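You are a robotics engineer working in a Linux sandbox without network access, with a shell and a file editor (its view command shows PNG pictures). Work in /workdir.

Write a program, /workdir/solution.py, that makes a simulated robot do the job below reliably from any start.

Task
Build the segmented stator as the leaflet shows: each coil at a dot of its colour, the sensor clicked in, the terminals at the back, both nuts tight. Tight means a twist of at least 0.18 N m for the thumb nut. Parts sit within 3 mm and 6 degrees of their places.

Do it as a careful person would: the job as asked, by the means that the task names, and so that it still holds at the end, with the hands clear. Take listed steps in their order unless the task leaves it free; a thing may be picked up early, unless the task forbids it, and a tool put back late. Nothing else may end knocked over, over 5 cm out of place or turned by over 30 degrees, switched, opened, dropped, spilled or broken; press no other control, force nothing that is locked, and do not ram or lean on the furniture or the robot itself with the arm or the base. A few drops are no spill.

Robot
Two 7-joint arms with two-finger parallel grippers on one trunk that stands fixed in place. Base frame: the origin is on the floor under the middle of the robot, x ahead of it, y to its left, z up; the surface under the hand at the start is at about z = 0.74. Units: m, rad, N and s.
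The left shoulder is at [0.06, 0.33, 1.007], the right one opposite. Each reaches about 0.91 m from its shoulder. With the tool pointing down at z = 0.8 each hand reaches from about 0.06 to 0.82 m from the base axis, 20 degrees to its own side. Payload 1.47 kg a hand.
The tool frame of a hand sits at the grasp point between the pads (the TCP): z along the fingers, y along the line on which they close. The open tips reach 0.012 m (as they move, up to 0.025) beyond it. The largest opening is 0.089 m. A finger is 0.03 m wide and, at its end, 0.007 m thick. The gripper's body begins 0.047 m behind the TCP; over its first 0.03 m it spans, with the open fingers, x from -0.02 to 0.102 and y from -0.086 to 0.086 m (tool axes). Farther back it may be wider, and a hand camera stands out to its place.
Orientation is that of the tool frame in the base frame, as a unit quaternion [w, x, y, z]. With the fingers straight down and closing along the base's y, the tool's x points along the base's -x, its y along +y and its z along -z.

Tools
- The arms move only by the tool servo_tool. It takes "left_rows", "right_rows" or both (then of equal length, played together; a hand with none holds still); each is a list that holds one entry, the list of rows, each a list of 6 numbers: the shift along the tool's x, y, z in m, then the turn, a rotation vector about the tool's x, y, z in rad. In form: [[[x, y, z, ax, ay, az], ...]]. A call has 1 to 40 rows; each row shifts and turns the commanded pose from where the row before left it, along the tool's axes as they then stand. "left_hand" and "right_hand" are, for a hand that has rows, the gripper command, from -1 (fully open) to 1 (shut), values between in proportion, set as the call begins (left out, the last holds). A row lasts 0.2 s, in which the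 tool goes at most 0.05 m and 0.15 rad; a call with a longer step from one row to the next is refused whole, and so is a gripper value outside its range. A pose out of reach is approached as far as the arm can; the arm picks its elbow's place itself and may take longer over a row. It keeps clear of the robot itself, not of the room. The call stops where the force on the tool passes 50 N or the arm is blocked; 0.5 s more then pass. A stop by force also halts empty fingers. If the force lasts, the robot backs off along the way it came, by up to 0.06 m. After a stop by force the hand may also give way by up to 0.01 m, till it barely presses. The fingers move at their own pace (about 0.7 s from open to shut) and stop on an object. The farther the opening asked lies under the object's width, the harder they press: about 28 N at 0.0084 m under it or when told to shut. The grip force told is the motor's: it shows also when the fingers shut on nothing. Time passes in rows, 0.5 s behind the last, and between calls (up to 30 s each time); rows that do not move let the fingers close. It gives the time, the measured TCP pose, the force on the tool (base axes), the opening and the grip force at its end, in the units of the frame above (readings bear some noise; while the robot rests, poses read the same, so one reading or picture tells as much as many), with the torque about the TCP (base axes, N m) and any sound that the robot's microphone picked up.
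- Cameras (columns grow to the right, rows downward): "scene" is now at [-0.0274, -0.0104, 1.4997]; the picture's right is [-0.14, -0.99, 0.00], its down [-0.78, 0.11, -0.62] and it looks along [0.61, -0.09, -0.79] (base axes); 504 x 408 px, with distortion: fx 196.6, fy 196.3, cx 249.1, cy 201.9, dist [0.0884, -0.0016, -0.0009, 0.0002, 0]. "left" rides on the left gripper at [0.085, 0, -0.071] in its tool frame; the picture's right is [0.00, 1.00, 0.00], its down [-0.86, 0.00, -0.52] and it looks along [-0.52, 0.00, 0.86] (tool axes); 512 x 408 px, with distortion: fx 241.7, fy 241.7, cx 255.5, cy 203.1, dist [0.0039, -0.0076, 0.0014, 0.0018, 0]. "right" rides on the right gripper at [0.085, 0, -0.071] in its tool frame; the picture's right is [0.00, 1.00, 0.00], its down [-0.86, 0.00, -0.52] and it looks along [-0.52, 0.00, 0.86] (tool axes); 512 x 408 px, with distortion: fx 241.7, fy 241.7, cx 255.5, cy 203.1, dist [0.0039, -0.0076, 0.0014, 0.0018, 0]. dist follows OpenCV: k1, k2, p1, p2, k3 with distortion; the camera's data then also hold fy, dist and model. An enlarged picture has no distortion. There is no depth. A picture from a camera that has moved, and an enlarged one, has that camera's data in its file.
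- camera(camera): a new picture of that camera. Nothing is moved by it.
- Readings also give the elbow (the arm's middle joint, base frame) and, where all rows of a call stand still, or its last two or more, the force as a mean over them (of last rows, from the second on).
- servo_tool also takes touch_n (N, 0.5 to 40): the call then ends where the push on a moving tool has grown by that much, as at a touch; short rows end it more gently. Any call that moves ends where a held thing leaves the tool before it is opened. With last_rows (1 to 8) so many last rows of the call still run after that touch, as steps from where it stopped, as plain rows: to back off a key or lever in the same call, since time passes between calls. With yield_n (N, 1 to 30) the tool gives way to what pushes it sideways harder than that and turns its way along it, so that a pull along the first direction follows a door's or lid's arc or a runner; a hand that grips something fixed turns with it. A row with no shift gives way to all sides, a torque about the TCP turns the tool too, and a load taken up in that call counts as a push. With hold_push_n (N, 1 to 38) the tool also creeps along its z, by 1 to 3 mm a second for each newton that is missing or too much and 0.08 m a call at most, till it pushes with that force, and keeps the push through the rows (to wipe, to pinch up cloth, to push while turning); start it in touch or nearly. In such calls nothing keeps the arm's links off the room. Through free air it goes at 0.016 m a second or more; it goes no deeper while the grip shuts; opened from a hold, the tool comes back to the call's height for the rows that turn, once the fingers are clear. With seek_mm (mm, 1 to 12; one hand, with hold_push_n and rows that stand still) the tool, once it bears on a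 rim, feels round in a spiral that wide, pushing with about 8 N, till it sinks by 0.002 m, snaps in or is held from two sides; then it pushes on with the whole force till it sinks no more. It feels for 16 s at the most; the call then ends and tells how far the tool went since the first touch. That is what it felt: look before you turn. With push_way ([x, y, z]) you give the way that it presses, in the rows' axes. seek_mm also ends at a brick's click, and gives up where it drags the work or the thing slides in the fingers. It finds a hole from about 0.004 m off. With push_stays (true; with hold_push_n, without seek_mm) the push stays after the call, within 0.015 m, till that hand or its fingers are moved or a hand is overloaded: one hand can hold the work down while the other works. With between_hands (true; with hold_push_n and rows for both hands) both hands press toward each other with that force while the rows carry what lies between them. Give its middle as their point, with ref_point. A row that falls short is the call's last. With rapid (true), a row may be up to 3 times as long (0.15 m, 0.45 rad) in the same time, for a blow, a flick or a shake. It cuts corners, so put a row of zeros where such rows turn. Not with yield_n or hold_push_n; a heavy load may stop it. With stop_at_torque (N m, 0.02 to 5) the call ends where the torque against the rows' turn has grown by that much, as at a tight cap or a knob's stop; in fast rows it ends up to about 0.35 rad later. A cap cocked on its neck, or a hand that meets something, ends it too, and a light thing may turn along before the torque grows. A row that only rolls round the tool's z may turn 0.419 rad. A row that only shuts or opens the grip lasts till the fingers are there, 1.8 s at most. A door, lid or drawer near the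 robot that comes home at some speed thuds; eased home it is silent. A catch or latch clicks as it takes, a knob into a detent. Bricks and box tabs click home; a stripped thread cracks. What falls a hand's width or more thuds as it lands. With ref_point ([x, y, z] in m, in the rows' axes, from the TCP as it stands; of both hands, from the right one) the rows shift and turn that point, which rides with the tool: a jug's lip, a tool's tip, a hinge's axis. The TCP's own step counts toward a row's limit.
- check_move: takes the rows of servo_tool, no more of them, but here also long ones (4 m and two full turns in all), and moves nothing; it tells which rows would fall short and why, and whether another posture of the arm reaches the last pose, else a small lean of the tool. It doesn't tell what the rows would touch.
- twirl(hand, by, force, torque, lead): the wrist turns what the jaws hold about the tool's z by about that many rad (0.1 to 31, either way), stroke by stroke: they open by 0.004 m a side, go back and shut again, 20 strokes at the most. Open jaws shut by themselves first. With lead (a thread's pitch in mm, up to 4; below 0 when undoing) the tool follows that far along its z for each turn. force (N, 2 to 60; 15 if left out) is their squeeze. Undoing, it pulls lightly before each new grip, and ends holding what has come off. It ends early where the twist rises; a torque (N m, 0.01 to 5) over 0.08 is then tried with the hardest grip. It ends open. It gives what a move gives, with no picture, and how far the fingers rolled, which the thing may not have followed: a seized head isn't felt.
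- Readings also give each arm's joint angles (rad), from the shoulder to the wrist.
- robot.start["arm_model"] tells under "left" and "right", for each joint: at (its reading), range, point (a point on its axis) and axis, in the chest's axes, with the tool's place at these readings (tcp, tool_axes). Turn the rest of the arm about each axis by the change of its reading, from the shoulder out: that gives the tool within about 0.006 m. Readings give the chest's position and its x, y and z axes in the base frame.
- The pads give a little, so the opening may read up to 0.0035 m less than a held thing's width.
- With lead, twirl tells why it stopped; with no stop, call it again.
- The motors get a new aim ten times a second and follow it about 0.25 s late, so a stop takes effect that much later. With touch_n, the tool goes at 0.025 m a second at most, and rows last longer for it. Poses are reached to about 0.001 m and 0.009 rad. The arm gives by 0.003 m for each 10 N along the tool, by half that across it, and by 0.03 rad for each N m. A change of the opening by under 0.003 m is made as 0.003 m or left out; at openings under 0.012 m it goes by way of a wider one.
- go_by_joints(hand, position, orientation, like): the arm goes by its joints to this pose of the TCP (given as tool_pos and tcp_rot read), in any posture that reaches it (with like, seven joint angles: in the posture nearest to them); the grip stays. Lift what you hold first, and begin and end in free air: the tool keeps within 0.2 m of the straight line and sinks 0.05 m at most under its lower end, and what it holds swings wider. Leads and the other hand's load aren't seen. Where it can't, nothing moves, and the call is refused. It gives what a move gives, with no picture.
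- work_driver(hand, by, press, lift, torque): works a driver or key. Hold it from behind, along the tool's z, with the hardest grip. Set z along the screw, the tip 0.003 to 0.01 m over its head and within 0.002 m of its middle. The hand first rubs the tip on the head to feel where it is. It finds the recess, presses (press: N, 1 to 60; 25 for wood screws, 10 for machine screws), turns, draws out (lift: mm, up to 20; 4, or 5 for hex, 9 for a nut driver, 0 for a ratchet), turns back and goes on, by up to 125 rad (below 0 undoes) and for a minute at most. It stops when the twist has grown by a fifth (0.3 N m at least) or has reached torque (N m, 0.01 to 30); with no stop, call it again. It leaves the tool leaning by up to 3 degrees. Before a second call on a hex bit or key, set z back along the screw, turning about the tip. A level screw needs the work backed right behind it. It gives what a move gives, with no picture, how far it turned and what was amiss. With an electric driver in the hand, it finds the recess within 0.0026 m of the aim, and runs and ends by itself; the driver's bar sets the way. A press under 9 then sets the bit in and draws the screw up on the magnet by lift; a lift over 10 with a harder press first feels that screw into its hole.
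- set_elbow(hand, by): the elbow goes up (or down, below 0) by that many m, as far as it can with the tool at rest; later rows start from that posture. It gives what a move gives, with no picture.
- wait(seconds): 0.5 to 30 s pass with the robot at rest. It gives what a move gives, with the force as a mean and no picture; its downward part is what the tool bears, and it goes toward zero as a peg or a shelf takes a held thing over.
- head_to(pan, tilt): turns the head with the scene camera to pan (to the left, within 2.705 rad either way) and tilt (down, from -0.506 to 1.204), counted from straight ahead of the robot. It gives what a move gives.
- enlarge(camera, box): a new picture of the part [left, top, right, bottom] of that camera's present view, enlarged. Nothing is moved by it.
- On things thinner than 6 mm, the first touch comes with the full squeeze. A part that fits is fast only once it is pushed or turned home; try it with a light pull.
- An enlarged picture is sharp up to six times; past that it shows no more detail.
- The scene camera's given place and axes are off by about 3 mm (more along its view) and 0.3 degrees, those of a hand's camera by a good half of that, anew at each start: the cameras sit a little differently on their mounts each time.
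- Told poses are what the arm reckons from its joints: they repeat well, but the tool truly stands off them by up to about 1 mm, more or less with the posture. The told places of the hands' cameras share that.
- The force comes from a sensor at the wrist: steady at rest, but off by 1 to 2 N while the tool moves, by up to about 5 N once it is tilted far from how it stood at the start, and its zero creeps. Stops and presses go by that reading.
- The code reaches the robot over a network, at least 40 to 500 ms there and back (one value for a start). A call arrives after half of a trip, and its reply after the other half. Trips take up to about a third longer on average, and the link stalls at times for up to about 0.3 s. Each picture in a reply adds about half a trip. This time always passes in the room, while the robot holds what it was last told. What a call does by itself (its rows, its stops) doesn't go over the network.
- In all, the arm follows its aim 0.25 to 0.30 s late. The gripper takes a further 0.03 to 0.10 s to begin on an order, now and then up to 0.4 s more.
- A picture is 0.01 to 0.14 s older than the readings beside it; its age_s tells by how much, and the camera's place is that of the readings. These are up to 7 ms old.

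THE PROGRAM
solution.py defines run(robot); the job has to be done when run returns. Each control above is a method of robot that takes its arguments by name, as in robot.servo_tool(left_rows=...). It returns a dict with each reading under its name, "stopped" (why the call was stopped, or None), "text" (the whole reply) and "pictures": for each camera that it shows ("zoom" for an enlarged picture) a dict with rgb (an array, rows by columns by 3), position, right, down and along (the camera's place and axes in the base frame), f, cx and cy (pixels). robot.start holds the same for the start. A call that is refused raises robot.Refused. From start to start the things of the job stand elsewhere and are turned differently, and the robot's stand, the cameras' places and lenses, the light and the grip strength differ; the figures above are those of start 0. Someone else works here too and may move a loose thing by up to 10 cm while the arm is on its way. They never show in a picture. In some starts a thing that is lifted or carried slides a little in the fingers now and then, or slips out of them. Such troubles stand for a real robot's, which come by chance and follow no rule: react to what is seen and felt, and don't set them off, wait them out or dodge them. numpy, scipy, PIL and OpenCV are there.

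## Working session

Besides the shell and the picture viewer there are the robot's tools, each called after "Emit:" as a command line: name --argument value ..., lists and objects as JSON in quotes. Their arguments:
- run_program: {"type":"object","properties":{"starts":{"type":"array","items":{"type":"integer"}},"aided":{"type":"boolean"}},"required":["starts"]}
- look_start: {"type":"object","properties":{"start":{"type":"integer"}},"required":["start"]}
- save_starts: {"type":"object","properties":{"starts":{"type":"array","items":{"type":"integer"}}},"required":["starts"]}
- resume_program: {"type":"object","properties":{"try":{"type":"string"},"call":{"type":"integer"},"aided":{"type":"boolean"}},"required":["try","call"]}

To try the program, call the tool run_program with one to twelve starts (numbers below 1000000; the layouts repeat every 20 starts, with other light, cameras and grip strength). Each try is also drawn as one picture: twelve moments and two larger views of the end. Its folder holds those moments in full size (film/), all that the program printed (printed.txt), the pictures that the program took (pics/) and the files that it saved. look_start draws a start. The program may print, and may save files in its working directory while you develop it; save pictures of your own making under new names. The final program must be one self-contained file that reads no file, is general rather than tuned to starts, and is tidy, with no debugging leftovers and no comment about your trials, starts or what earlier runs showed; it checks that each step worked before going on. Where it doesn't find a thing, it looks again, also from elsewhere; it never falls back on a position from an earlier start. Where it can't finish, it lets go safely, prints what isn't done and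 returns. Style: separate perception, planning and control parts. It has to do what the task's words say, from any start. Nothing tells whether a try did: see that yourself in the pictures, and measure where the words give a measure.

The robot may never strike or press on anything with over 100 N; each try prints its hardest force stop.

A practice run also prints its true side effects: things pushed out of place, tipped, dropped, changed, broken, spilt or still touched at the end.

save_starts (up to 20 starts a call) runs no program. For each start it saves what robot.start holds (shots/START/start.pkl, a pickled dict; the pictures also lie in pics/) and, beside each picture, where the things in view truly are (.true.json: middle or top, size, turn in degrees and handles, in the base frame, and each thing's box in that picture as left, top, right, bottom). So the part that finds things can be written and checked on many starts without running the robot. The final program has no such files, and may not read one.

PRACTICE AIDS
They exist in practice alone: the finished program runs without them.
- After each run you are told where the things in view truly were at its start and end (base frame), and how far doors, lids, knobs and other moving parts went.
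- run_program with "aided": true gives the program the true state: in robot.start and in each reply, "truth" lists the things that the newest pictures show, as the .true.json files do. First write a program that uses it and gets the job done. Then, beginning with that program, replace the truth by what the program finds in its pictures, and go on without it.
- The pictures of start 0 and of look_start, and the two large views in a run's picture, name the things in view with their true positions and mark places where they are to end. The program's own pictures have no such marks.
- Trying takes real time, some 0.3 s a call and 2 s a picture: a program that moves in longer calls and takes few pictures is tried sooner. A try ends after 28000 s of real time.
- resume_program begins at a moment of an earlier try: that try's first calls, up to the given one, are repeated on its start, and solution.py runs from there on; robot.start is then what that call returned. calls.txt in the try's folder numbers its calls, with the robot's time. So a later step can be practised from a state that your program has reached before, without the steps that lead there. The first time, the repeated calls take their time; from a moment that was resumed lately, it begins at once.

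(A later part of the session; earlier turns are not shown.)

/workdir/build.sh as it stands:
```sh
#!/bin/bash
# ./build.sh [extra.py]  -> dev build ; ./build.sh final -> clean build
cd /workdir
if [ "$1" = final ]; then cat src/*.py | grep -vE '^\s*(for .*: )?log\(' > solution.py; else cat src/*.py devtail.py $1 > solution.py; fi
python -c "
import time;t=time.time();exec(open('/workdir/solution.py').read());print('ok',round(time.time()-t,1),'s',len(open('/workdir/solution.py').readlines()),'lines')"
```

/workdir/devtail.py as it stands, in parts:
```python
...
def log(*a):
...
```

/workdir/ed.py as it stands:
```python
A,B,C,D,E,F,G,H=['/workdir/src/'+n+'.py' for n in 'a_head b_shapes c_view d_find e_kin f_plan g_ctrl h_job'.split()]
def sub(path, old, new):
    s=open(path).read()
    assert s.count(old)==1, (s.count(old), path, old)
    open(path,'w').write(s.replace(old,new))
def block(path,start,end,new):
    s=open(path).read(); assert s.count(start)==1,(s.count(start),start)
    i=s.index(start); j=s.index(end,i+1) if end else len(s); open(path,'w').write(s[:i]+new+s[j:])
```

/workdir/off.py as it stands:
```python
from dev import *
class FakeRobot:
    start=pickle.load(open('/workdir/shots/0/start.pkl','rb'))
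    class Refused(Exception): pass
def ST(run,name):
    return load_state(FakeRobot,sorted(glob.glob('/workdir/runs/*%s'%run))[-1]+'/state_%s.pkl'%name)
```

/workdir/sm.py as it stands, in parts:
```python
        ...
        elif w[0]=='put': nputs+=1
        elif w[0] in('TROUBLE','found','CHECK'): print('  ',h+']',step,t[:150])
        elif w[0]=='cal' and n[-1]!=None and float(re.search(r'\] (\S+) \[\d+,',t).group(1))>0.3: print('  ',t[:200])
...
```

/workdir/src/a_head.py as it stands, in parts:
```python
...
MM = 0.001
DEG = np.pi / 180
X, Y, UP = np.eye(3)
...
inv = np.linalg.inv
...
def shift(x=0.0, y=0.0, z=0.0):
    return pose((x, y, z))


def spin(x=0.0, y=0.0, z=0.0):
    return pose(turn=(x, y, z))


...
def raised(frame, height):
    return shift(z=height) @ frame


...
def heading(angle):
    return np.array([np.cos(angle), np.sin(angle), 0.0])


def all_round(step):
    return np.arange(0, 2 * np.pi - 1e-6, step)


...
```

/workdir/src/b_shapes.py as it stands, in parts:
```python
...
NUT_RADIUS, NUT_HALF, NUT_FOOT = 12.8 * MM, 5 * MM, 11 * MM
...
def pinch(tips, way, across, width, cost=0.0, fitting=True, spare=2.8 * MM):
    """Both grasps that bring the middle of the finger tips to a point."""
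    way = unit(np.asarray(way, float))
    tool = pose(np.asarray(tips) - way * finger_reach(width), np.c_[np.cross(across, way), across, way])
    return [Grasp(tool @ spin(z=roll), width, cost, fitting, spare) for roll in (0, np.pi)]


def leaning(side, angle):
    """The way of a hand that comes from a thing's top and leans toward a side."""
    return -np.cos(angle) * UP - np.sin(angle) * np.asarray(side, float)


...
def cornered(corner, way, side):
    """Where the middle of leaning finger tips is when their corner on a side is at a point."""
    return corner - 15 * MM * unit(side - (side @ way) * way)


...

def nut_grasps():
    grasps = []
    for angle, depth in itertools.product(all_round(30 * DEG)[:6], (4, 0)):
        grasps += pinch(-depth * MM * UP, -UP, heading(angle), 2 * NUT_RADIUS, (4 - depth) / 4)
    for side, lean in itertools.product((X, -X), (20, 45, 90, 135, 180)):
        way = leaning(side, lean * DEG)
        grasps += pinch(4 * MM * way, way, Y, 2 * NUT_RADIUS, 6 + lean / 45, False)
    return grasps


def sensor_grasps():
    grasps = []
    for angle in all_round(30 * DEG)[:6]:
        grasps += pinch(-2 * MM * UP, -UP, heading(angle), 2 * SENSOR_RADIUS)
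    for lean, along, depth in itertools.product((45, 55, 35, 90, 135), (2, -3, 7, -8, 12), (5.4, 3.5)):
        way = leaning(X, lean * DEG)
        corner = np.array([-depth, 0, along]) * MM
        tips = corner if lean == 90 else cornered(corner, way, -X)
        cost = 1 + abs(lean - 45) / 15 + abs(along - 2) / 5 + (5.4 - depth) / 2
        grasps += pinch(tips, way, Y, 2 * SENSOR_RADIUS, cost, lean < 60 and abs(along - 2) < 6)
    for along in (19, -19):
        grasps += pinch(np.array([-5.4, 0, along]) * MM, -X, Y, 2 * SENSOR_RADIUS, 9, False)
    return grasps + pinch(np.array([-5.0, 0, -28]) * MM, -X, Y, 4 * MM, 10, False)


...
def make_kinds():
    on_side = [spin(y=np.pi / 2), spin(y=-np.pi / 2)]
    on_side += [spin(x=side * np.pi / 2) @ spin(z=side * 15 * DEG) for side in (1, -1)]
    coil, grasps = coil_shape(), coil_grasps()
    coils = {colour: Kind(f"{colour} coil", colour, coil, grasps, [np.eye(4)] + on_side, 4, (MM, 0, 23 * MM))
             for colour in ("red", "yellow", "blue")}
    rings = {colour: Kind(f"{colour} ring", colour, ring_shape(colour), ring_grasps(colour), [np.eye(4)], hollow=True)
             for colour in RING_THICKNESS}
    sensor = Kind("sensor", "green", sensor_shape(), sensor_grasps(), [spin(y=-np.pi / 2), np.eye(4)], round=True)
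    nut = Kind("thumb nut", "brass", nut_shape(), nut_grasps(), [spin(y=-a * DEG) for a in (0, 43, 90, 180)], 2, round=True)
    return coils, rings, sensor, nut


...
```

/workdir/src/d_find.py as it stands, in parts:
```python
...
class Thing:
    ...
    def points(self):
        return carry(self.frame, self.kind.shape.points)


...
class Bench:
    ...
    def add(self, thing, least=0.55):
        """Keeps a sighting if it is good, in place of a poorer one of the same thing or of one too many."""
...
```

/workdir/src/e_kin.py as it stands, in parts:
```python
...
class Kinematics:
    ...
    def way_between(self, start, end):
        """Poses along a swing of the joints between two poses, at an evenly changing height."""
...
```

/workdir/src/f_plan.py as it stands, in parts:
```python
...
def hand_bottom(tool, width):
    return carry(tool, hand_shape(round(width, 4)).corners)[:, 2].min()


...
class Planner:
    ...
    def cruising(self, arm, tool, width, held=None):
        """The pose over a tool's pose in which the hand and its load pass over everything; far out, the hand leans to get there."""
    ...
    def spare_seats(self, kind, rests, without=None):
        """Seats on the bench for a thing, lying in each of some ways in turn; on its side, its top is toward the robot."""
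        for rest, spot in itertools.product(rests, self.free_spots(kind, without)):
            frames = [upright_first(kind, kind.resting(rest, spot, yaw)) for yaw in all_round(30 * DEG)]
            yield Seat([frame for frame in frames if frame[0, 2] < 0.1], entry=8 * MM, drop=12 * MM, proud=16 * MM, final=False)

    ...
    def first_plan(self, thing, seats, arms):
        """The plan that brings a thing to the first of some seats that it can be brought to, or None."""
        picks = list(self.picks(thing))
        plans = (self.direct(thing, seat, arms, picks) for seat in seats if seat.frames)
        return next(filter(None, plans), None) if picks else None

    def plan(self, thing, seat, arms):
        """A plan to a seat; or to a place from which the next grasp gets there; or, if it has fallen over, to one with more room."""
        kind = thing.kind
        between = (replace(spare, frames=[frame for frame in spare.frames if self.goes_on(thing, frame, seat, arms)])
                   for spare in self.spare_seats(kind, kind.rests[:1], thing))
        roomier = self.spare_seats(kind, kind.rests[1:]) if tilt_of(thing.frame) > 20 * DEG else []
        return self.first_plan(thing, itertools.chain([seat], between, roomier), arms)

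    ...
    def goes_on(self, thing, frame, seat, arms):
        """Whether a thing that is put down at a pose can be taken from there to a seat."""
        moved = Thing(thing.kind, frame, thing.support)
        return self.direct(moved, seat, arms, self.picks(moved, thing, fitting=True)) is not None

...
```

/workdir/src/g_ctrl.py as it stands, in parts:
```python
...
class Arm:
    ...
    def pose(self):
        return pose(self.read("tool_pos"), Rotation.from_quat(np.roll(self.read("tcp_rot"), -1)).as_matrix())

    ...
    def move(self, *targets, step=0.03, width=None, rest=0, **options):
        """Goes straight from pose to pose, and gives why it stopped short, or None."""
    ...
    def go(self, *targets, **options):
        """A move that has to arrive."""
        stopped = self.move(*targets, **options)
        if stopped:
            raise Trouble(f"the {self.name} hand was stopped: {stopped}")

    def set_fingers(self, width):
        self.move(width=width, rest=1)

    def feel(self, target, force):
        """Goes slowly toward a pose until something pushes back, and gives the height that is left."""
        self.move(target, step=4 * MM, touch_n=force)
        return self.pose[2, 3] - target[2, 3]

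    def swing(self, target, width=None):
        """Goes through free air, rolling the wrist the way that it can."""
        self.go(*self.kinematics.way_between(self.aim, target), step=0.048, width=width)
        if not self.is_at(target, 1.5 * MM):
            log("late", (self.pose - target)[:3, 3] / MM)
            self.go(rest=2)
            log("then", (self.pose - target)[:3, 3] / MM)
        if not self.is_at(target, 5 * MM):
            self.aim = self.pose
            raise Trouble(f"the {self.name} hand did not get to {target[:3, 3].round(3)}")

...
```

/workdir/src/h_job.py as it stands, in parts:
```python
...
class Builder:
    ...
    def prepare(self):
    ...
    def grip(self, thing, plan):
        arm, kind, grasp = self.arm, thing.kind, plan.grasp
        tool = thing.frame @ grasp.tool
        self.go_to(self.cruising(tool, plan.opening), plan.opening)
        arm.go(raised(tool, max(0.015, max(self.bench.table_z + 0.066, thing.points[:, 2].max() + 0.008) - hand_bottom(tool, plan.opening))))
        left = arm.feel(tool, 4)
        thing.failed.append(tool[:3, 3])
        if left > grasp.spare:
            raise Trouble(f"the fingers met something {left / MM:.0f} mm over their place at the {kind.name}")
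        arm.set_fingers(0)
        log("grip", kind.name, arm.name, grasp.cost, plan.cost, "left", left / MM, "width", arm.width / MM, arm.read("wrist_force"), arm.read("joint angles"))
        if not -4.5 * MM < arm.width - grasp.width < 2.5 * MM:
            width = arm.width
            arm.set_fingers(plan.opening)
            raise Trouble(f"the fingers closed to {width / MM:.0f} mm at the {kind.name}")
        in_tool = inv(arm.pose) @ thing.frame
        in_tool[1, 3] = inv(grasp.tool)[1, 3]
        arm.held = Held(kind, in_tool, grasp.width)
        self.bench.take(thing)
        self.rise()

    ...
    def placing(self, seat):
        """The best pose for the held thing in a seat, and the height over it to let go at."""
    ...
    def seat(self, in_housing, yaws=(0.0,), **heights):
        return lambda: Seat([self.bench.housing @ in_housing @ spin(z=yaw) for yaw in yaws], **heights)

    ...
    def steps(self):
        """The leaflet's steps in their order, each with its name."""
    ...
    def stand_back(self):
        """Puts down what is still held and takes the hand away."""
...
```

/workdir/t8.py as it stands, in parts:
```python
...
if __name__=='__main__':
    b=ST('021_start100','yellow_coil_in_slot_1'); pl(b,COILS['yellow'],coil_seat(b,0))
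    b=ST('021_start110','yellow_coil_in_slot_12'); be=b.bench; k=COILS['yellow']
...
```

View /workdir/my/a.png

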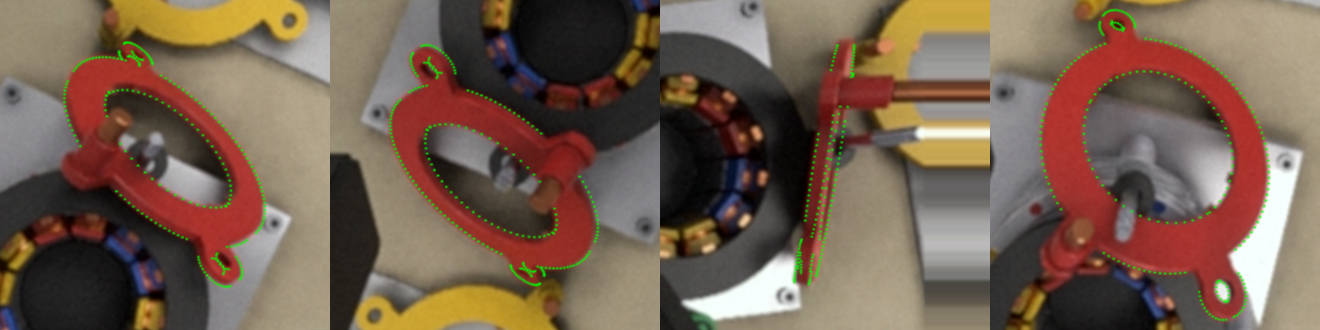

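```bash
cd /workdir && python - <<'EOF'
from ed import *
block(B,'def nut_grasps(','def sensor_grasps(','''def nut_grasps():
    grasps = []
    for angle, depth in itertools.product(all_round(30 * DEG)[:6], (4, 0)):
        grasps += pinch(-depth * MM * UP, -UP, heading(angle), 2 * NUT_RADIUS, (4 - depth) / 4)
    for angle in all_round(30 * DEG):
        side, across = heading(angle), heading(angle + np.pi / 2)
        for lean in (20, 45, 90, 180):
            way = leaning(side, lean * DEG)
            grasps += pinch(4 * MM * way, way, across, 2 * NUT_RADIUS, 6 + lean / 45, False)
        way = leaning(side, 125 * DEG)
        grasps += pinch(cornered(3.8 * MM * UP, way, UP), way, across, 2 * NUT_RADIUS, 9, False)
    return grasps


''')
sub(B,"for a in (0, 43, 90, 180)]","for a in (0, 43, 70, 180)]")
block(G,'    def feel(','    def swing(','''    def feel(self, target, force, by=()):
        """Goes slowly toward a pose, by way of others, until something pushes back, and gives the height that is left."""
        self.move(*by, target, step=4 * MM, touch_n=force)
        return self.pose[2, 3] - target[2, 3]

''')
sub(H,'''        arm.go(raised(tool, max(0.015, max(self.bench.table_z + 0.066, thing.points[:, 2].max() + 0.008) - hand_bottom(tool, plan.opening))))
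        left = arm.feel(tool, 4)
''','''        before, top = tool @ shift(z=-10 * MM), max(self.bench.table_z + 0.066, thing.points[:, 2].max() + 0.008)
        arm.go(raised(before, max(5 * MM, top - hand_bottom(before, plan.opening))))
        left = arm.feel(tool, 4, [before] if tool[2, 2] > -0.98 else [])
''')
sub(F,'''        between = (replace(spare, frames=[frame for frame in spare.frames if self.goes_on(thing, frame, seat, arms)])
                   for spare in self.spare_seats(kind, kind.rests[:1], thing))
''','''        between = (replace(spare, frames=[frame for frame in spare.frames if self.goes_on(thing, frame, seat, arms)])
                   for spare in self.spare_seats(kind, kind.rests[:1], thing) if self.first_plan(thing, [spare], arms))
''')
EOF
cat > x_drop.py <<'EOF'
_rng=np.random.default_rng(int(abs(hash(_os.getcwd()))%1e6))
P_DROP={'coil':0.45,'ring':0.8,'sensor':0.9,'nut':0.8}
_put=Builder.put; _dropped=set()
def _put_drop(self,seat):
    arm=self.arm; held=arm.held; key=len(self.bench.seated)
    if seat.final and key not in _dropped:
        _dropped.add(key)
        if _rng.random()<P_DROP[held.kind.name.split()[-1]]:
            frame,_=self.placing(seat)
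            poses=arm.kinematics.way_between(arm.aim,self.cruising(frame@inv(held.in_tool),held.width))
            k=int(_rng.integers(0,len(poses)))
            poses[k]=poses[k]@spin(*(_rng.normal(size=3)*0.07))
            arm.go(*poses[:k+1],step=0.048)
            log('DROP',held.kind.name,k,len(poses),arm.pose@held.in_tool)
            arm.move(*poses[k+1:k+3],step=0.048,width=held.width+0.02,rest=1)
            arm.set_fingers(0)
    return _put(self,seat)
Builder.put=_put_drop
def run(robot):
    b=Builder(robot); failed=[]
    b.prepare()
    for n,f in b.steps():
        log('STEP',n,b)
        try: f()
        except Trouble as t:
            log('FAILED',t); failed.append(n)
            if 'ring' in n or len(failed)>2: break
    b.stand_back(); _print('failed:',failed)
_print=print
def print(*a): pass
EOF
sed -i "s/'TROUBLE','found','CHECK'/'TROUBLE','found','DROP','FAILED'/" sm.py
./build.sh x_drop.py; python t8.py
```

```text
yellow coil <[492.5, 158.5, 769.0] y6.1 t1.1> right 0.0 0.0 True <[683.0, 1.4, 777.9] y15.1 t0.0> 1 tool tilt 1 1.6 s
yellow coil <[531.8, 59.0, 755.9] y-39.0 t89.7> right 10.2 10.2 False <[425.0, -140.0, 752.5] y90.0 t90.0> 7 tool tilt 21 3.9 s
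('<[585.3, -146.2, 783.7] y29.0 t47.8>', 0.8) 54.85699152946472
red ring <[585.3, -146.2, 783.7] y29.0 t47.8> right 0.0 2.1 True <[595.7, -59.8, 814.1] y0.2 t0.0> 1 tool tilt 48 0.9 s
```

Emit:
run_program --starts '[100,105,110,117]' --aided true

```text
start 100: the program ran to its end; ended at 1011 s after 372 calls; force stops 0; side effects: none; picture: runs/022_start100/film.png
truly, at the start (base frame, m): red coil segment middle [0.438, 0.334, 0.77], turned 0.0 degrees; red coil segment middle [0.437, 0.276, 0.77], turned 3.0 degrees; yellow coil segment middle [0.494, 0.334, 0.77], turned -3.0 degrees; yellow coil segment middle [0.493, 0.276, 0.77], turned 0.0 degrees; blue coil segment middle [0.55, 0.333, 0.77], turned -6.0 degrees; blue coil segment middle [0.549, 0.275, 0.77], turned -3.0 degrees; red coil segment middle [0.437, 0.218, 0.77], turned 6.0 degrees; red coil segment middle [0.437, 0.16, 0.77], turned 9.0 degrees; yellow coil segment middle [0.493, 0.218, 0.77], turned 3.0 degrees; yellow coil segment middle [0.493, 0.16, 0.77], turned 6.0 degrees; blue coil segment middle [0.549, 0.217, 0.77], turned 0.0 degrees; blue coil segment middle [0.548, 0.159, 0.77], turned 3.0 degrees; black bus ring middle [0.514, -0.222, 0.756], turned -85.0 degrees; red bus ring middle [0.494, -0.413, 0.768], turned -129.0 degrees; yellow bus ring middle [0.682, -0.207, 0.768], turned -85.0 degrees; blue bus ring middle [0.726, -0.485, 0.762], turned 95.0 degrees
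truly, at the end (base frame, m): red coil segment middle [0.737, 0.113, 0.751], turned 156.0 degrees; red coil segment middle [0.617, 0.019, 0.778], turned 135.0 degrees; yellow coil segment middle [0.652, -0.006, 0.788], turned -11.0 degrees; yellow coil segment middle [0.607, -0.02, 0.778], turned -165.0 degrees; blue coil segment middle [0.55, 0.333, 0.77], turned -6.0 degrees; blue coil segment middle [0.549, 0.275, 0.77], turned -3.0 degrees; red coil segment middle [0.497, 0.187, 0.756], turned 60.0 degrees; red coil segment middle [0.634, 0.029, 0.778], turned 106.0 degrees; yellow coil segment middle [0.607, 0.001, 0.778], turned 165.0 degrees; yellow coil segment middle [0.684, 0.0, 0.778], turned 13.0 degrees; blue coil segment middle [0.549, 0.217, 0.77], turned 0.0 degrees; blue coil segment middle [0.549, 0.159, 0.77], turned 3.0 degrees; black bus ring middle [0.514, -0.222, 0.756], turned -85.0 degrees; red bus ring middle [0.494, -0.413, 0.768], turned -129.0 degrees; yellow bus ring middle [0.682, -0.207, 0.768], turned -85.0 degrees; blue bus ring middle [0.726, -0.485, 0.762], turned 95.0 degrees
failed: ['red coil in slot 10', 'red coil in slot 11', 'yellow coil in slot 12']

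start 105: the program crashed; ended at 750 s after 320 calls; force stops 0; side effects: none; picture: runs/022_start105/film.png
truly, at the start (base frame, m): red coil segment middle [0.337, 0.303, 0.77], turned 6.0 degrees; red coil segment middle [0.343, 0.246, 0.77], turned 9.0 degrees; yellow coil segment middle [0.392, 0.309, 0.77], turned 3.0 degrees; yellow coil segment middle [0.399, 0.252, 0.77], turned 6.0 degrees; blue coil segment middle [0.448, 0.315, 0.77], turned 0.0 degrees; blue coil segment middle [0.454, 0.258, 0.77], turned 3.0 degrees; red coil segment middle [0.349, 0.188, 0.77], turned 12.0 degrees; red coil segment middle [0.356, 0.13, 0.77], turned 15.0 degrees; yellow coil segment middle [0.405, 0.194, 0.77], turned 9.0 degrees; yellow coil segment middle [0.411, 0.136, 0.77], turned 12.0 degrees; blue coil segment middle [0.461, 0.2, 0.77], turned 6.0 degrees; blue coil segment middle [0.467, 0.142, 0.77], turned 9.0 degrees; black bus ring middle [0.424, -0.315, 0.756], turned -86.0 degrees; red bus ring middle [0.47, -0.553, 0.764], turned 1.0 degrees; yellow bus ring middle [0.619, -0.265, 0.765], turned 99.0 degrees; blue bus ring middle [0.678, -0.546, 0.763], turned 22.0 degrees
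truly, at the end (base frame, m): red coil segment middle [0.337, 0.303, 0.77], turned 6.0 degrees; red coil segment middle [0.343, 0.246, 0.77], turned 9.0 degrees; yellow coil segment middle [0.392, 0.309, 0.77], turned 3.0 degrees; yellow coil segment middle [0.399, 0.252, 0.77], turned 6.0 degrees; blue coil segment middle [0.448, 0.315, 0.77], turned 0.0 degrees; blue coil segment middle [0.454, 0.258, 0.77], turned 3.0 degrees; red coil segment middle [0.349, 0.188, 0.77], turned 12.0 degrees; red coil segment middle [0.218, -0.05, 0.055], turned 96.0 degrees; yellow coil segment middle [0.405, 0.194, 0.77], turned 9.0 degrees; yellow coil segment middle [0.411, 0.136, 0.77], turned 12.0 degrees; blue coil segment middle [0.461, 0.2, 0.77], turned 6.0 degrees; blue coil segment middle [0.467, 0.142, 0.77], turned 9.0 degrees; black bus ring middle [0.424, -0.315, 0.756], turned -86.0 degrees; red bus ring middle [0.47, -0.553, 0.764], turned 1.0 degrees; yellow bus ring middle [0.619, -0.265, 0.765], turned 99.0 degrees; blue bus ring middle [0.678, -0.546, 0.763], turned 22.0 degrees
Traceback (most recent call last):
  File "solution.py", line 2248, in run
    try: f()
         ~^^
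  File "solution.py", line 2058, in fit_coil
    self.install(kind, self.seat(in_housing, entry=2 * COIL_HALF, drop=11 * MM), finish)
    ~~~~~~~~~~~~^^^^^^^^^^^^^^^^^^^^^^^^^^^^^^^^^^^^^^^^^^^^^^^^^^^^^^^^^^^^^^^^^^^^^^^^
  File "solution.py", line 1994, in install
    frame = self.bring(kind, seat)
  File "solution.py", line 1976, in bring
    self.find(kind)
    ~~~~~~~~~^^^^^^
  File "solution.py", line 1817, in find
    for each in dict.fromkeys([kind] + bench.check(views, centre, SEARCHED)):
                                       ~~~~~~~~~~~^^^^^^^^^^^^^^^^^^^^^^^^^
  File "solution.py", line 1124, in check
    log("check", thing.kind.name, thing.frame, np.array([fit.support for fit in fits]))
    ~~~^^^^^^^^^^^^^^^^^^^^^^^^^^^^^^^^^^^^^^^^^^^^^^^^^^^^^^^^^^^^^^^^^^^^^^^^^^^^^^^^
  File "solution.py", line 2190, in log
    line='[%.0f c%d v%d] '%(_STATE['clock'],_STATE['calls'],_STATE['views']-1)+' '.join(_fmt(x) for x in a)
                                                                               ~~~~~~~~^^^^^^^^^^^^^^^^^^^^
  File "solution.py", line 2190, in <genexpr>
    line='[%.0f c%d v%d] '%(_STATE['clock'],_STATE['calls'],_STATE['views']-1)+' '.join(_fmt(x) for x in a)
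                                                                                        ~~~~^^^
  File "solution.py", line 2181, in _fmt
    if isinstance(x,np.ndarray): return str(x.astype(float).round(4 if np.abs(x).max()<1 and x.size==3 and x[-1]>0.7 else 2).tolist())
                                                                       ~~~~~~~~~~~~~^^
ValueError: zero-size array to reduction operation maximum which has no identity

start 110: the program ran to its end; ended at 2282 s after 972 calls; force stops 0; side effects: none; picture: runs/022_start110/film.png
truly, at the start (base frame, m): red coil segment middle [0.469, 0.217, 0.77], turned -6.0 degrees; red coil segment middle [0.463, 0.16, 0.77], turned -3.0 degrees; yellow coil segment middle [0.524, 0.211, 0.77], turned -9.0 degrees; yellow coil segment middle [0.518, 0.154, 0.77], turned -6.0 degrees; blue coil segment middle [0.58, 0.206, 0.77], turned -12.0 degrees; blue coil segment middle [0.574, 0.148, 0.77], turned -9.0 degrees; red coil segment middle [0.457, 0.102, 0.77], turned 0.0 degrees; red coil segment middle [0.451, 0.044, 0.77], turned 3.0 degrees; yellow coil segment middle [0.512, 0.096, 0.77], turned -3.0 degrees; yellow coil segment middle [0.506, 0.038, 0.77], turned 0.0 degrees; blue coil segment middle [0.568, 0.09, 0.77], turned -6.0 degrees; blue coil segment middle [0.562, 0.033, 0.77], turned -3.0 degrees; black bus ring middle [0.49, -0.413, 0.756], turned -79.0 degrees; red bus ring middle [0.517, -0.639, 0.767], turned 12.0 degrees; yellow bus ring middle [0.727, -0.337, 0.764], turned 134.0 degrees; blue bus ring middle [0.735, -0.592, 0.764], turned 50.0 degrees
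truly, at the end (base frame, m): red coil segment middle [0.656, -0.198, 0.778], turned -75.0 degrees; red coil segment middle [0.515, 0.11, 0.754], turned -166.0 degrees; yellow coil segment middle [0.514, -0.023, 0.752], turned -104.0 degrees; yellow coil segment middle [0.637, -0.295, 0.751], turned -73.0 degrees; blue coil segment middle [0.582, 0.204, 0.77], turned -14.0 degrees; blue coil segment middle [0.565, 0.17, 0.754], turned 20.0 degrees; red coil segment middle [0.617, -0.131, 0.778], turned 135.0 degrees; red coil segment middle [0.635, -0.121, 0.778], turned 105.0 degrees; yellow coil segment middle [0.684, -0.149, 0.778], turned 15.0 degrees; yellow coil segment middle [0.607, -0.149, 0.778], turned 165.0 degrees; blue coil segment middle [0.558, 0.114, 0.754], turned 21.0 degrees; blue coil segment middle [0.554, 0.057, 0.754], turned 16.0 degrees; black bus ring middle [0.49, -0.413, 0.756], turned -79.0 degrees; red bus ring middle [0.517, -0.639, 0.767], turned 12.0 degrees; yellow bus ring middle [0.727, -0.337, 0.764], turned 134.0 degrees; blue bus ring middle [0.735, -0.592, 0.764], turned 50.0 degrees
failed: ['red coil in slot 11', 'yellow coil in slot 7', 'yellow coil in slot 12']

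start 117: the program ran to its end; ended at 2709 s after 1348 calls; force stops 0; side effects: none; picture: runs/022_start117/film.png
truly, at the start (base frame, m): red coil segment middle [0.421, 0.313, 0.77], turned -5.0 degrees; red coil segment middle [0.417, 0.255, 0.77], turned -2.0 degrees; yellow coil segment middle [0.477, 0.309, 0.77], turned -8.0 degrees; yellow coil segment middle [0.473, 0.251, 0.77], turned -5.0 degrees; blue coil segment middle [0.533, 0.304, 0.77], turned -11.0 degrees; blue coil segment middle [0.528, 0.246, 0.77], turned -8.0 degrees; red coil segment middle [0.412, 0.197, 0.77], turned 1.0 degrees; red coil segment middle [0.407, 0.14, 0.77], turned 4.0 degrees; yellow coil segment middle [0.468, 0.193, 0.77], turned -2.0 degrees; yellow coil segment middle [0.463, 0.135, 0.77], turned 1.0 degrees; blue coil segment middle [0.524, 0.188, 0.77], turned -5.0 degrees; blue coil segment middle [0.519, 0.131, 0.77], turned -2.0 degrees; black bus ring middle [0.435, -0.302, 0.756], turned -88.0 degrees; red bus ring middle [0.422, -0.506, 0.768], turned -164.0 degrees; yellow bus ring middle [0.624, -0.246, 0.766], turned -16.0 degrees; blue bus ring middle [0.673, -0.547, 0.763], turned 29.0 degrees
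truly, at the end (base frame, m): red coil segment middle [0.606, -0.098, 0.778], turned -75.0 degrees; red coil segment middle [0.567, -0.032, 0.778], turned 136.0 degrees; yellow coil segment middle [0.556, -0.071, 0.778], turned -165.0 degrees; yellow coil segment middle [0.556, -0.05, 0.778], turned 166.0 degrees; blue coil segment middle [0.608, -0.018, 0.83], turned -84.0 degrees; blue coil segment middle [0.567, -0.089, 0.778], turned -135.0 degrees; red coil segment middle [0.584, -0.021, 0.778], turned 107.0 degrees; red coil segment middle [0.463, -0.03, 0.75], turned 149.0 degrees; yellow coil segment middle [0.482, 0.05, 0.752], turned 148.0 degrees; yellow coil segment middle [0.634, -0.049, 0.778], turned 15.0 degrees; blue coil segment middle [0.605, -0.022, 0.778], turned 75.0 degrees; blue coil segment middle [0.624, -0.032, 0.778], turned 45.0 degrees; black bus ring middle [0.435, -0.302, 0.756], turned -88.0 degrees; red bus ring middle [0.422, -0.506, 0.768], turned -164.0 degrees; yellow bus ring middle [0.624, -0.246, 0.766], turned -16.0 degrees; blue bus ring middle [0.673, -0.547, 0.763], turned 29.0 degrees
failed: ['red coil in slot 11', 'yellow coil in slot 12', 'blue coil in slot 9']
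```

```bash
cd /workdir; sed -i 's/np.abs(x).max()<1 and x.size==3 and x\[-1\]>0.7/x.size==3 and np.abs(x).max()<1 and x[-1]>0.7/' devtail.py; python sm.py 022_start100 022_start105 022_start110 | grep -v " held \| puts " | sed 's/_coil_in_slot//; s/ c[0-9]* / /' | cut -c1-135
```

```text
== 022_start100 [983 v122] FAILED
   [190 v29] red_5 DROP red coil 3 33 <[467.9, 196.2, 895.2] y-24.1 t8.3>
   [193 v29] red_5 TROUBLE the red coil has left the fingers
   [223 v37] red_5 found red coil <[497.1, 186.5, 755.9] y-26.7 t89.8> 0.56 [0.5177, 0.1759, 0.7664]
   [262 v41] red_5 found yellow coil <[503.5, 157.0, 770.1] y-35.3 t0.1> 0.8140 [0.5077, 0.1539, 0.7944]
   [348 v46] red_10 DROP red coil 10 15 <[649.9, 65.7, 896.0] y-62.1 t8.7>
   [351 v46] red_10 TROUBLE the red coil has left the fingers
   [382 v54] red_10 found red coil <[737.3, 112.0, 751.0] y-172.8 t89.5> 0.8681 [0.722, 0.0946, 0.7564]
   [382 v54] red_10 TROUBLE no hand has room to take the red coil
   [437 v60] red_10 found red coil <[737.3, 112.1, 751.3] y-173.1 t90.0> 0.8384 [0.7393, 0.136, 0.7584]
   [437 v60] red_10 found grey ring <[693.4, 212.7, 759.4] y-15.0 t0.2> 0.8726
   [437 v60] red_10 TROUBLE no hand has room to take the red coil
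   [494 v66] red_10 found red coil <[737.2, 112.1, 751.2] y-173.0 t90.0> 0.8234 [0.7413, 0.1341, 0.7584]
   [494 v66] red_10 TROUBLE no hand has room to take the red coil
   [494 v66] red_10 FAILED the red coil could not be fitted (the red coil has left the fingers, no hand has room to take the red coil)
   [550 v72] red_11 found red coil <[737.3, 112.2, 751.3] y-173.1 t90.0> 0.8180 [0.7412, 0.1341, 0.7584]
   [550 v72] red_11 TROUBLE no hand has room to take the red coil
   [603 v78] red_11 found red coil <[737.4, 112.1, 751.3] y-173.0 t90.0> 0.8286 [0.7413, 0.1342, 0.7584]
   [603 v78] red_11 TROUBLE no hand has room to take the red coil
   [655 v84] red_11 found red coil <[737.4, 112.2, 751.2] y-173.1 t90.0> 0.8273 [0.7394, 0.1361, 0.7584]
   [655 v84] red_11 TROUBLE no hand has room to take the red coil
   [655 v84] red_11 FAILED the red coil could not be fitted (no hand has room to take the red coil)
   [854 v98] yellow_12 DROP yellow coil 3 8 <[617.3, -51.4, 896.1] y-34.4 t7.4>
   [857 v98] yellow_12 TROUBLE the yellow coil has left the fingers
   [884 v106] yellow_12 found yellow coil <[651.6, -4.8, 787.5] y75.4 t89.6> 0.64 [0.6555, 0.0178, 0.798]
   [884 v106] yellow_12 TROUBLE no hand has room to take the yellow coil
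   [933 v114] yellow_12 found yellow coil <[651.6, -4.8, 787.7] y75.2 t89.6> 0.64 [0.6556, 0.0172, 0.798]
   [933 v114] yellow_12 TROUBLE no hand has room to take the yellow coil
   [983 v122] yellow_12 found yellow coil <[651.7, -4.7, 787.7] y75.4 t89.6> 0.63 [0.6556, 0.0172, 0.798]
   [983 v122] yellow_12 TROUBLE no hand has room to take the yellow coil
   [983 v122] yellow_12 FAILED the yellow coil could not be fitted (the yellow coil has left the fingers, no hand has room to take the 
   heard: ['thud']
== 022_start105 [745 v75] then [-
   [165 v24] red_4 DROP red coil 17 40 <[426.6, 67.2, 895.9] y-106.3 t8.7>
   [168 v24] red_4 TROUBLE the red coil has left the fingers
   [202 v32] red_4 found red coil <[290.5, 106.5, 749.9] y52.1 t90.0> 0.8076 [0.3069, 0.0909, 0.7522]
   [712 v70] red_4 TROUBLE the red coil has left the fingers
   heard: ['thud', 'thud, thud']
== 022_start110 [2278 v289] FAILE
   [197 v30] red_10 DROP red coil 3 14 <[534.3, 76.1, 896.0] y-25.5 t6.1>
   [200 v30] red_10 TROUBLE the red coil has left the fingers
   [227 v38] red_10 found red coil <[536.4, 72.8, 770.4] y-25.3 t0.1> 0.8434 [0.5429, 0.0701, 0.7924]
   [346 v46] red_11 DROP red coil 1 11 <[560.7, 34.9, 895.3] y-30.9 t7.2>
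   [349 v46] red_11 TROUBLE the red coil has left the fingers
   [376 v54] red_11 found red coil <[514.2, 113.1, 753.7] y-148.5 t89.9> 0.8362 [0.514, 0.0876, 0.7624]
   [415 v58] red_11 found blue coil <[552.7, 59.4, 753.4] y-3.1 t89.9> 0.7816 [0.552, 0.0836, 0.7624]
   [457 v62] red_11 found blue coil <[557.0, 115.3, 754.2] y2.3 t89.6> 0.8003 [0.58, 0.1536, 0.7584]
   [505 v64] red_11 TROUBLE the yellow coil has left the fingers
   [524 v66] red_11 TROUBLE the fingers met something 4 mm over their place at the blue coil
   [540 v68] red_11 TROUBLE the fingers met something 3 mm over their place at the blue coil
   [557 v70] red_11 TROUBLE the fingers met something 4 mm over their place at the blue coil
   [573 v72] red_11 TROUBLE the fingers met something 4 mm over their place at the blue coil
   [590 v74] red_11 TROUBLE the fingers met something 4 mm over their place at the blue coil
   [590 v74] red_11 FAILED the red coil could not be fitted (the red coil has left the fingers, the yellow coil has left the fingers, t
   [622 v82] yellow_1 found yellow coil <[637.3, -294.7, 751.4] y-41.9 t89.7> 0.8265 [0.6173, -0.306, 0.7584]
   [726 v90] yellow_7 DROP yellow coil 11 19 <[615.6, -30.5, 895.0] y-107.0 t2.8>
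   [729 v90] yellow_7 TROUBLE the yellow coil has left the fingers
   [758 v98] yellow_7 found yellow coil <[597.8, -56.6, 759.3] y-88.4 t70.0> 0.7925 [0.5963, -0.0745, 0.7744]
   [854 v103] yellow_7 TROUBLE the fingers closed to 20 mm at the yellow coil
   [878 v105] yellow_7 TROUBLE the yellow coil has left the fingers
   [905 v113] yellow_7 found yellow coil <[440.2, -32.7, 751.8] y-128.5 t90.2> 0.7464 [0.4278, -0.0517, 0.7604]
   [944 v115] yellow_7 TROUBLE the yellow coil has left the fingers
   [973 v123] yellow_7 found yellow coil <[441.2, -24.2, 751.7] y-111.1 t89.9> 0.7313 [0.4358, -0.0471, 0.7604]
   [1017 v125] yellow_7 TROUBLE the yellow coil has left the fingers
   [1045 v133] yellow_7 found yellow coil <[447.6, -19.3, 751.9] y-127.8 t90.2> 0.70 [0.4364, -0.0385, 0.7604]
   [1086 v135] yellow_7 TROUBLE the yellow coil has left the fingers
   [1114 v143] yellow_7 found yellow coil <[448.8, -19.0, 751.9] y-129.3 t90.2> 0.7302 [0.4368, -0.0377, 0.7624]
   [1157 v145] yellow_7 TROUBLE the yellow coil has left the fingers
   [1185 v153] yellow_7 found yellow coil <[451.8, -19.9, 751.8] y-135.4 t90.1> 0.7310 [0.4343, -0.034, 0.7624]
   [1228 v155] yellow_7 TROUBLE the fingers closed to 20 mm at the yellow coil
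   [1245 v157] yellow_7 TROUBLE the fingers met something 7 mm over their place at the yellow coil
   [1264 v159] yellow_7 TROUBLE the yellow coil has left the fingers
   [1292 v167] yellow_7 found yellow coil <[456.6, -19.8, 751.8] y-125.4 t90.2> 0.7399 [0.446, -0.0406, 0.7604]
   [1335 v169] yellow_7 TROUBLE the yellow coil has left the fingers
   [1363 v177] yellow_7 found yellow coil <[459.3, -19.6, 751.8] y-115.9 t90.2> 0.7277 [0.4517, -0.0425, 0.7604]
   [1405 v179] yellow_7 TROUBLE the yellow coil has left the fingers
   [1433 v187] yellow_7 found yellow coil <[473.1, -19.9, 751.8] y-143.5 t90.0> 0.7266 [0.4553, -0.0343, 0.7604]
   [1475 v189] yellow_7 TROUBLE the fingers closed to 20 mm at the yellow coil
   [1492 v191] yellow_7 TROUBLE the fingers met something 5 mm over their place at the yellow coil
   [1512 v193] yellow_7 TROUBLE the fingers closed to 20 mm at the yellow coil
   [1533 v195] yellow_7 TROUBLE the fingers met something 3 mm over their place at the yellow coil
   [1553 v197] yellow_7 TROUBLE the fingers closed to 20 mm at the yellow coil
   [1572 v199] yellow_7 TROUBLE the fingers met something 3 mm over their place at the yellow coil
   [1595 v201] yellow_7 TROUBLE the fingers closed to 20 mm at the yellow coil
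   [1595 v201] yellow_7 FAILED the yellow coil could not be fitted (the yellow coil has left the fingers, the fingers closed to 20 mm a
   [1618 v203] yellow_12 TROUBLE the fingers closed to 17 mm at the yellow coil
   [1627 v205] yellow_12 seen yellow coil <[472.5, -23.7, 751.0] y-144.9 t89.8> 0.38 [-3.85, -4.71, -0.5]
   [1627 v205] yellow_12 TROUBLE the yellow coil is no longer where it was seen
   [1656 v213] yellow_12 found yellow coil <[471.4, -21.6, 751.9] y-137.4 t90.1> 0.7237 [0.4543, -0.037, 0.7624]
   [1702 v215] yellow_12 TROUBLE the yellow coil has left the fingers
   [1730 v223] yellow_12 found yellow coil <[476.6, -21.6, 752.0] y-144.2 t90.2> 0.7280 [0.4569, -0.033, 0.7624]
   [1773 v225] yellow_12 TROUBLE the fingers closed to 20 mm at the yellow coil
   [1790 v227] yellow_12 TROUBLE the fingers met something 7 mm over their place at the yellow coil
   [1810 v229] yellow_12 TROUBLE the yellow coil has left the fingers
   [1839 v237] yellow_12 found yellow coil <[481.8, -19.8, 752.0] y-158.7 t90.1> 0.7646 [0.4628, -0.0298, 0.7624]
   [1883 v239] yellow_12 TROUBLE the fingers closed to 20 mm at the yellow coil
   [1900 v241] yellow_12 TROUBLE the fingers met something 4 mm over their place at the yellow coil
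   [1919 v243] yellow_12 TROUBLE the yellow coil has left the fingers
   [1949 v251] yellow_12 found yellow coil <[494.8, -19.1, 752.1] y-165.9 t89.9> 0.7068 [0.4718, -0.0229, 0.7604]
   [1993 v253] yellow_12 TROUBLE the fingers closed to 20 mm at the yellow coil
   [2012 v255] yellow_12 TROUBLE the fingers met something 7 mm over their place at the yellow coil
   [2031 v257] yellow_12 TROUBLE the yellow coil has left the fingers
   [2060 v265] yellow_12 found yellow coil <[501.8, -20.7, 751.9] y-177.6 t90.0> 0.7692 [0.478, -0.0239, 0.7604]
   [2104 v267] yellow_12 TROUBLE the fingers closed to 20 mm at the yellow coil
   [2120 v269] yellow_12 TROUBLE the fingers met something 5 mm over their place at the yellow coil
   [2141 v271] yellow_12 TROUBLE the yellow coil has left the fingers
   [2170 v279] yellow_12 found yellow coil <[513.8, -22.0, 752.0] y169.4 t89.8> 0.7145 [0.4916, -0.0149, 0.7604]
   [2210 v281] yellow_12 TROUBLE the fingers met something 8 mm over their place at the yellow coil
   [2227 v283] yellow_12 TROUBLE the fingers met something 7 mm over their place at the yellow coil
   [2244 v285] yellow_12 TROUBLE the fingers met something 8 mm over their place at the yellow coil
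   [2260 v287] yellow_12 TROUBLE the fingers met something 7 mm over their place at the yellow coil
   [2278 v289] yellow_12 TROUBLE the fingers met something 8 mm over their place at the yellow coil
   [2278 v289] yellow_12 FAILED the yellow coil could not be fitted (the fingers closed to 17 mm at the yellow coil, the yellow coil is
   heard: ['thud', 'thud', 'thud']
```

```bash
cd /workdir && python sm.py 022_start117 | grep -v " held \| puts " | sed 's/_coil_in_slot//; s/ c[0-9]* / /; s/TROUBLE the//' | cut -c1-100 | awk '{k=$3" "$4" "$5" "$6" "$7" "$8; if (n[k]++<2) print}' | head -40; sed -n '/v98\] found/,/v123/p' runs/022_start110/log.txt | grep -v "check\|late\|then" | cut -c1-170; sed -n '/v32\] found/,/v70\] TROUB/p' runs/022_start105/log.txt | grep -v "check\|late\|then" | cut -c1-150 | head -14
```

```text
== 022_start117 [2706 v376] FAIL
   [153 v24] red_4 DROP red coil 36 38 <[585.6, -19.9, 894.0] y113.1 t3.2>
   [155 v24] red_4  red coil has left the fingers
   [178 v32] red_4 found red coil <[585.2, -60.6, 785.4] y178.1 t89.8> 0.8145 [0.5714, -0.0396, 0.79
   [217 v36] red_4 found thumb nut <[521.0, 40.1, 752.7] y-97.2 t22.4> 0.95 [0.5254, 0.0384, 0.7501]
   [512 v60] red_4  left hand did not get to [0.37  0.084 0.895]
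   [946 v103] red_11  fingers met something 4 mm over their place at the thumb nut
   [1125 v123] red_11  fingers met something 4 mm over their place at the thumb nut
   [1310 v144] red_11 FAILED the red coil could not be fitted (the fingers met something 4 mm over t
   [1369 v149] yellow_6 DROP yellow coil 12 27 <[538.3, 85.3, 894.6] y-88.7 t6.9>
   [1372 v149] yellow_6  yellow coil has left the fingers
   [1399 v157] yellow_6 found yellow coil <[537.2, 41.0, 759.6] y-91.5 t68.8> 0.8045 [0.5376, 0.0208
   [1497 v162] yellow_6  fingers closed to 20 mm at the yellow coil
   [1516 v164] yellow_6  fingers closed to 21 mm at the yellow coil
   [1538 v166] yellow_6  fingers closed to 21 mm at the yellow coil
   [1632 v174] yellow_12  fingers closed to 20 mm at the yellow coil
   [1652 v176] yellow_12  fingers closed to 20 mm at the yellow coil
   [1673 v178] yellow_12 FAILED the yellow coil could not be fitted (the fingers closed to 20 mm at 
   [1733 v184] blue_3  blue coil can't be put in place as it is held
   [1829 v193] blue_9 DROP blue coil 10 14 <[609.4, -15.7, 894.7] y-86.8 t2.1>
   [1832 v193] blue_9  blue coil has left the fingers
   [1861 v201] blue_9 found blue coil <[608.7, -18.2, 830.2] y-84.2 t0.1> 0.7887 [0.6081, -0.0214, 0
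   [1928 v213] blue_9 found blue coil <[607.3, -18.8, 829.4] y-84.6 t0.2> 0.7287 [0.6061, -0.0234, 0
   [2061 v242] blue_9 found blue coil <[607.4, -18.8, 829.6] y-84.7 t0.1> 0.7309 [0.6097, -0.0237, 0
   [2130 v254] blue_9 TROUBLE no blue coil was found
   [2160 v262] blue_9 found blue coil <[609.0, -18.1, 830.0] y-84.2 t0.1> 0.7856 [0.6101, -0.0214, 0
   [2220 v274] blue_9 found blue coil <[607.1, -18.8, 829.6] y-84.7 t0.3> 0.7401 [0.6061, -0.0234, 0
   [2348 v303] blue_9 found blue coil <[607.3, -18.9, 829.4] y-84.7 t0.1> 0.7274 [0.6097, -0.0237, 0
   [2417 v315] blue_9 TROUBLE no blue coil was found
   [2448 v323] blue_9 found blue coil <[608.9, -18.4, 830.1] y-84.3 t0.1> 0.8087 [0.6081, -0.0194, 0
   [2516 v335] blue_9 found blue coil <[607.3, -18.8, 829.5] y-84.6 t0.2> 0.7378 [0.6061, -0.0234, 0
   [2636 v364] blue_9 found blue coil <[607.2, -19.0, 829.6] y-84.7 t0.1> 0.7320 [0.6097, -0.0237, 0
   [2706 v376] blue_9 FAILED the blue coil could not be fitted (the blue coil has left the fingers, 
   heard: ['thud']
[758 c346 v98] found yellow coil <[597.8, -56.6, 759.3] y-88.4 t70.0> 0.7925 [0.5963, -0.0745, 0.7744]
[795 c351 v100] seen yellow coil <[598.1, -56.9, 758.7] y-88.3 t69.7> 0.7099 [0.31, -0.29, -0.59]
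[818 c355 v100] grip yellow coil right 7.25 7.25 left -0.67 width 26.00 [-0.6, -0.2, -0.2] [0.47, 0.65, 0.0, 1.69, -0.04, 0.76, -1.07]
[824 c359 v101] held 0.58 [-1.68, 0.2, 10.25] [-1.0, -31.22, -0.75] 24.80 [0.48, 0.2, 0.19, 2.5, 0.65, 0.16, -1.02]
[828 c361 v101] put [0.0, 0.0] height 0.00 left 1.38 [-0.7, 0.5, -1.1] [0.46, 0.19]
[842 c368 v103] seen yellow coil <[435.6, -44.5, 751.4] y-122.5 t89.8> 0.7511 [0.64, 0.46, -0.97]
[853 c372 v103] grip yellow coil right 7.75 7.75 left 0.7105 width 20.00 [-1.4, 0.4, 3.9] [0.54, 0.23, 0.12, 2.48, 0.87, 0.21, -1.24]
[854 c373 v103] TROUBLE the fingers closed to 20 mm at the yellow coil
[862 c378 v105] seen yellow coil <[436.5, -43.7, 752.1] y-123.6 t89.5> 0.7021 [0.88, 0.8, 0.67]
[877 c382 v105] grip yellow coil right 7.00 11.81 left 0.7436 width 24.80 [-0.4, 0.3, -0.9] [0.65, 0.23, -0.02, 2.46, 1.91, 0.29, -2.23]
[878 c383 v105] TROUBLE the yellow coil has left the fingers
[905 c401 v113] found yellow coil <[440.2, -32.7, 751.8] y-128.5 t90.2> 0.7464 [0.4278, -0.0517, 0.7604]
[932 c406 v115] seen yellow coil <[440.2, -33.1, 751.2] y-127.8 t89.7> 0.7494 [-0.05, -0.37, -0.6]
[943 c410 v115] grip yellow coil right 7.75 7.75 left -0.01 width 23.20 [-0.4, -0.1, -0.7] [0.56, 0.25, 0.13, 2.47, 0.83, 0.15, -1.08]
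[944 c411 v115] TROUBLE the yellow coil has left the fingers
[973 c429 v123] found yellow coil <[441.2, -24.2, 751.7] y-111.1 t89.9> 0.7313 [0.4358, -0.0471, 0.7604]
[202 c87 v32] found red coil <[290.5, 106.5, 749.9] y52.1 t90.0> 0.8076 [0.3069, 0.0909, 0.7522]
[237 c92 v34] seen red coil <[290.5, 106.6, 749.3] y52.3 t90.3> 0.8496 [-0.03, 0.06, -0.57]
[252 c96 v34] grip red coil left 7.75 7.75 left 0.44 width 23.90 [-0.1, -0.7, 0.5] [0.78, 0.22, 0.2, 2.39, -0.44, 0.96, 0.38]
[260 c100 v35] held 0.8919 [0.1, -0.37, 0.46] [-0.55, 0.28, 0.21] 23.90 [0.98, 1.01, 0.25, 1.01, -0.59, 1.41, -0.2]
[263 c102 v35] put [0.0, 0.0] height 0.00 left 1.00 [0.1, -0.6, -0.2] [0.53, -0.44]
[280 c109 v37] seen red coil <[424.3, -186.2, 749.1] y19.3 t89.2> 0.8734 [-0.73, -1.16, -1.19]
[297 c113 v37] grip red coil left 7.75 7.75 left 0.36 width 23.90 [0.4, -0.2, 0.8] [0.97, 1.02, 0.28, 1.1, -0.68, 1.33, -0.09]
[304 c117 v38] held 0.91 [-1.18, -0.58, 0.06] [-0.238, -0.6876, 0.8476] 23.90 [0.73, 0.36, 0.45, 2.16, -0.82, 0.85, -0.27]
[307 c119 v38] put [0.0, 0.0] height 0.00 left 0.40 [0.2, -0.4, -0.8] [0.71, 0.38]
[322 c126 v40] seen red coil <[329.2, -59.6, 749.4] y-10.7 t89.3> 0.8840 [-0.8, 0.44, -0.87]
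[344 c131 v40] grip red coil left 7.75 7.75 left 0.65 width 23.90 [0.4, -0.3, 0.6] [0.99, 0.37, 0.18, 2.21, -0.87, 0.71, -0.16]
[350 c135 v41] held 0.7133 [0.37, -0.56, 1.26] [-0.67, 0.57, 0.7] 23.90 [0.97, 0.76, 0.2, 1.48, -0.69, 1.01, -0.53]
[354 c137 v41] put [0.0, 0.0] height 0.00 left 2.20 [0.3, 0.0, 2.4] [0.1, -1.33]
[369 c144 v43] seen red coil <[423.5, -186.3, 749.6] y-12.0 t89.2> 0.8653 [-1.49, -1.33, -0.64]
```

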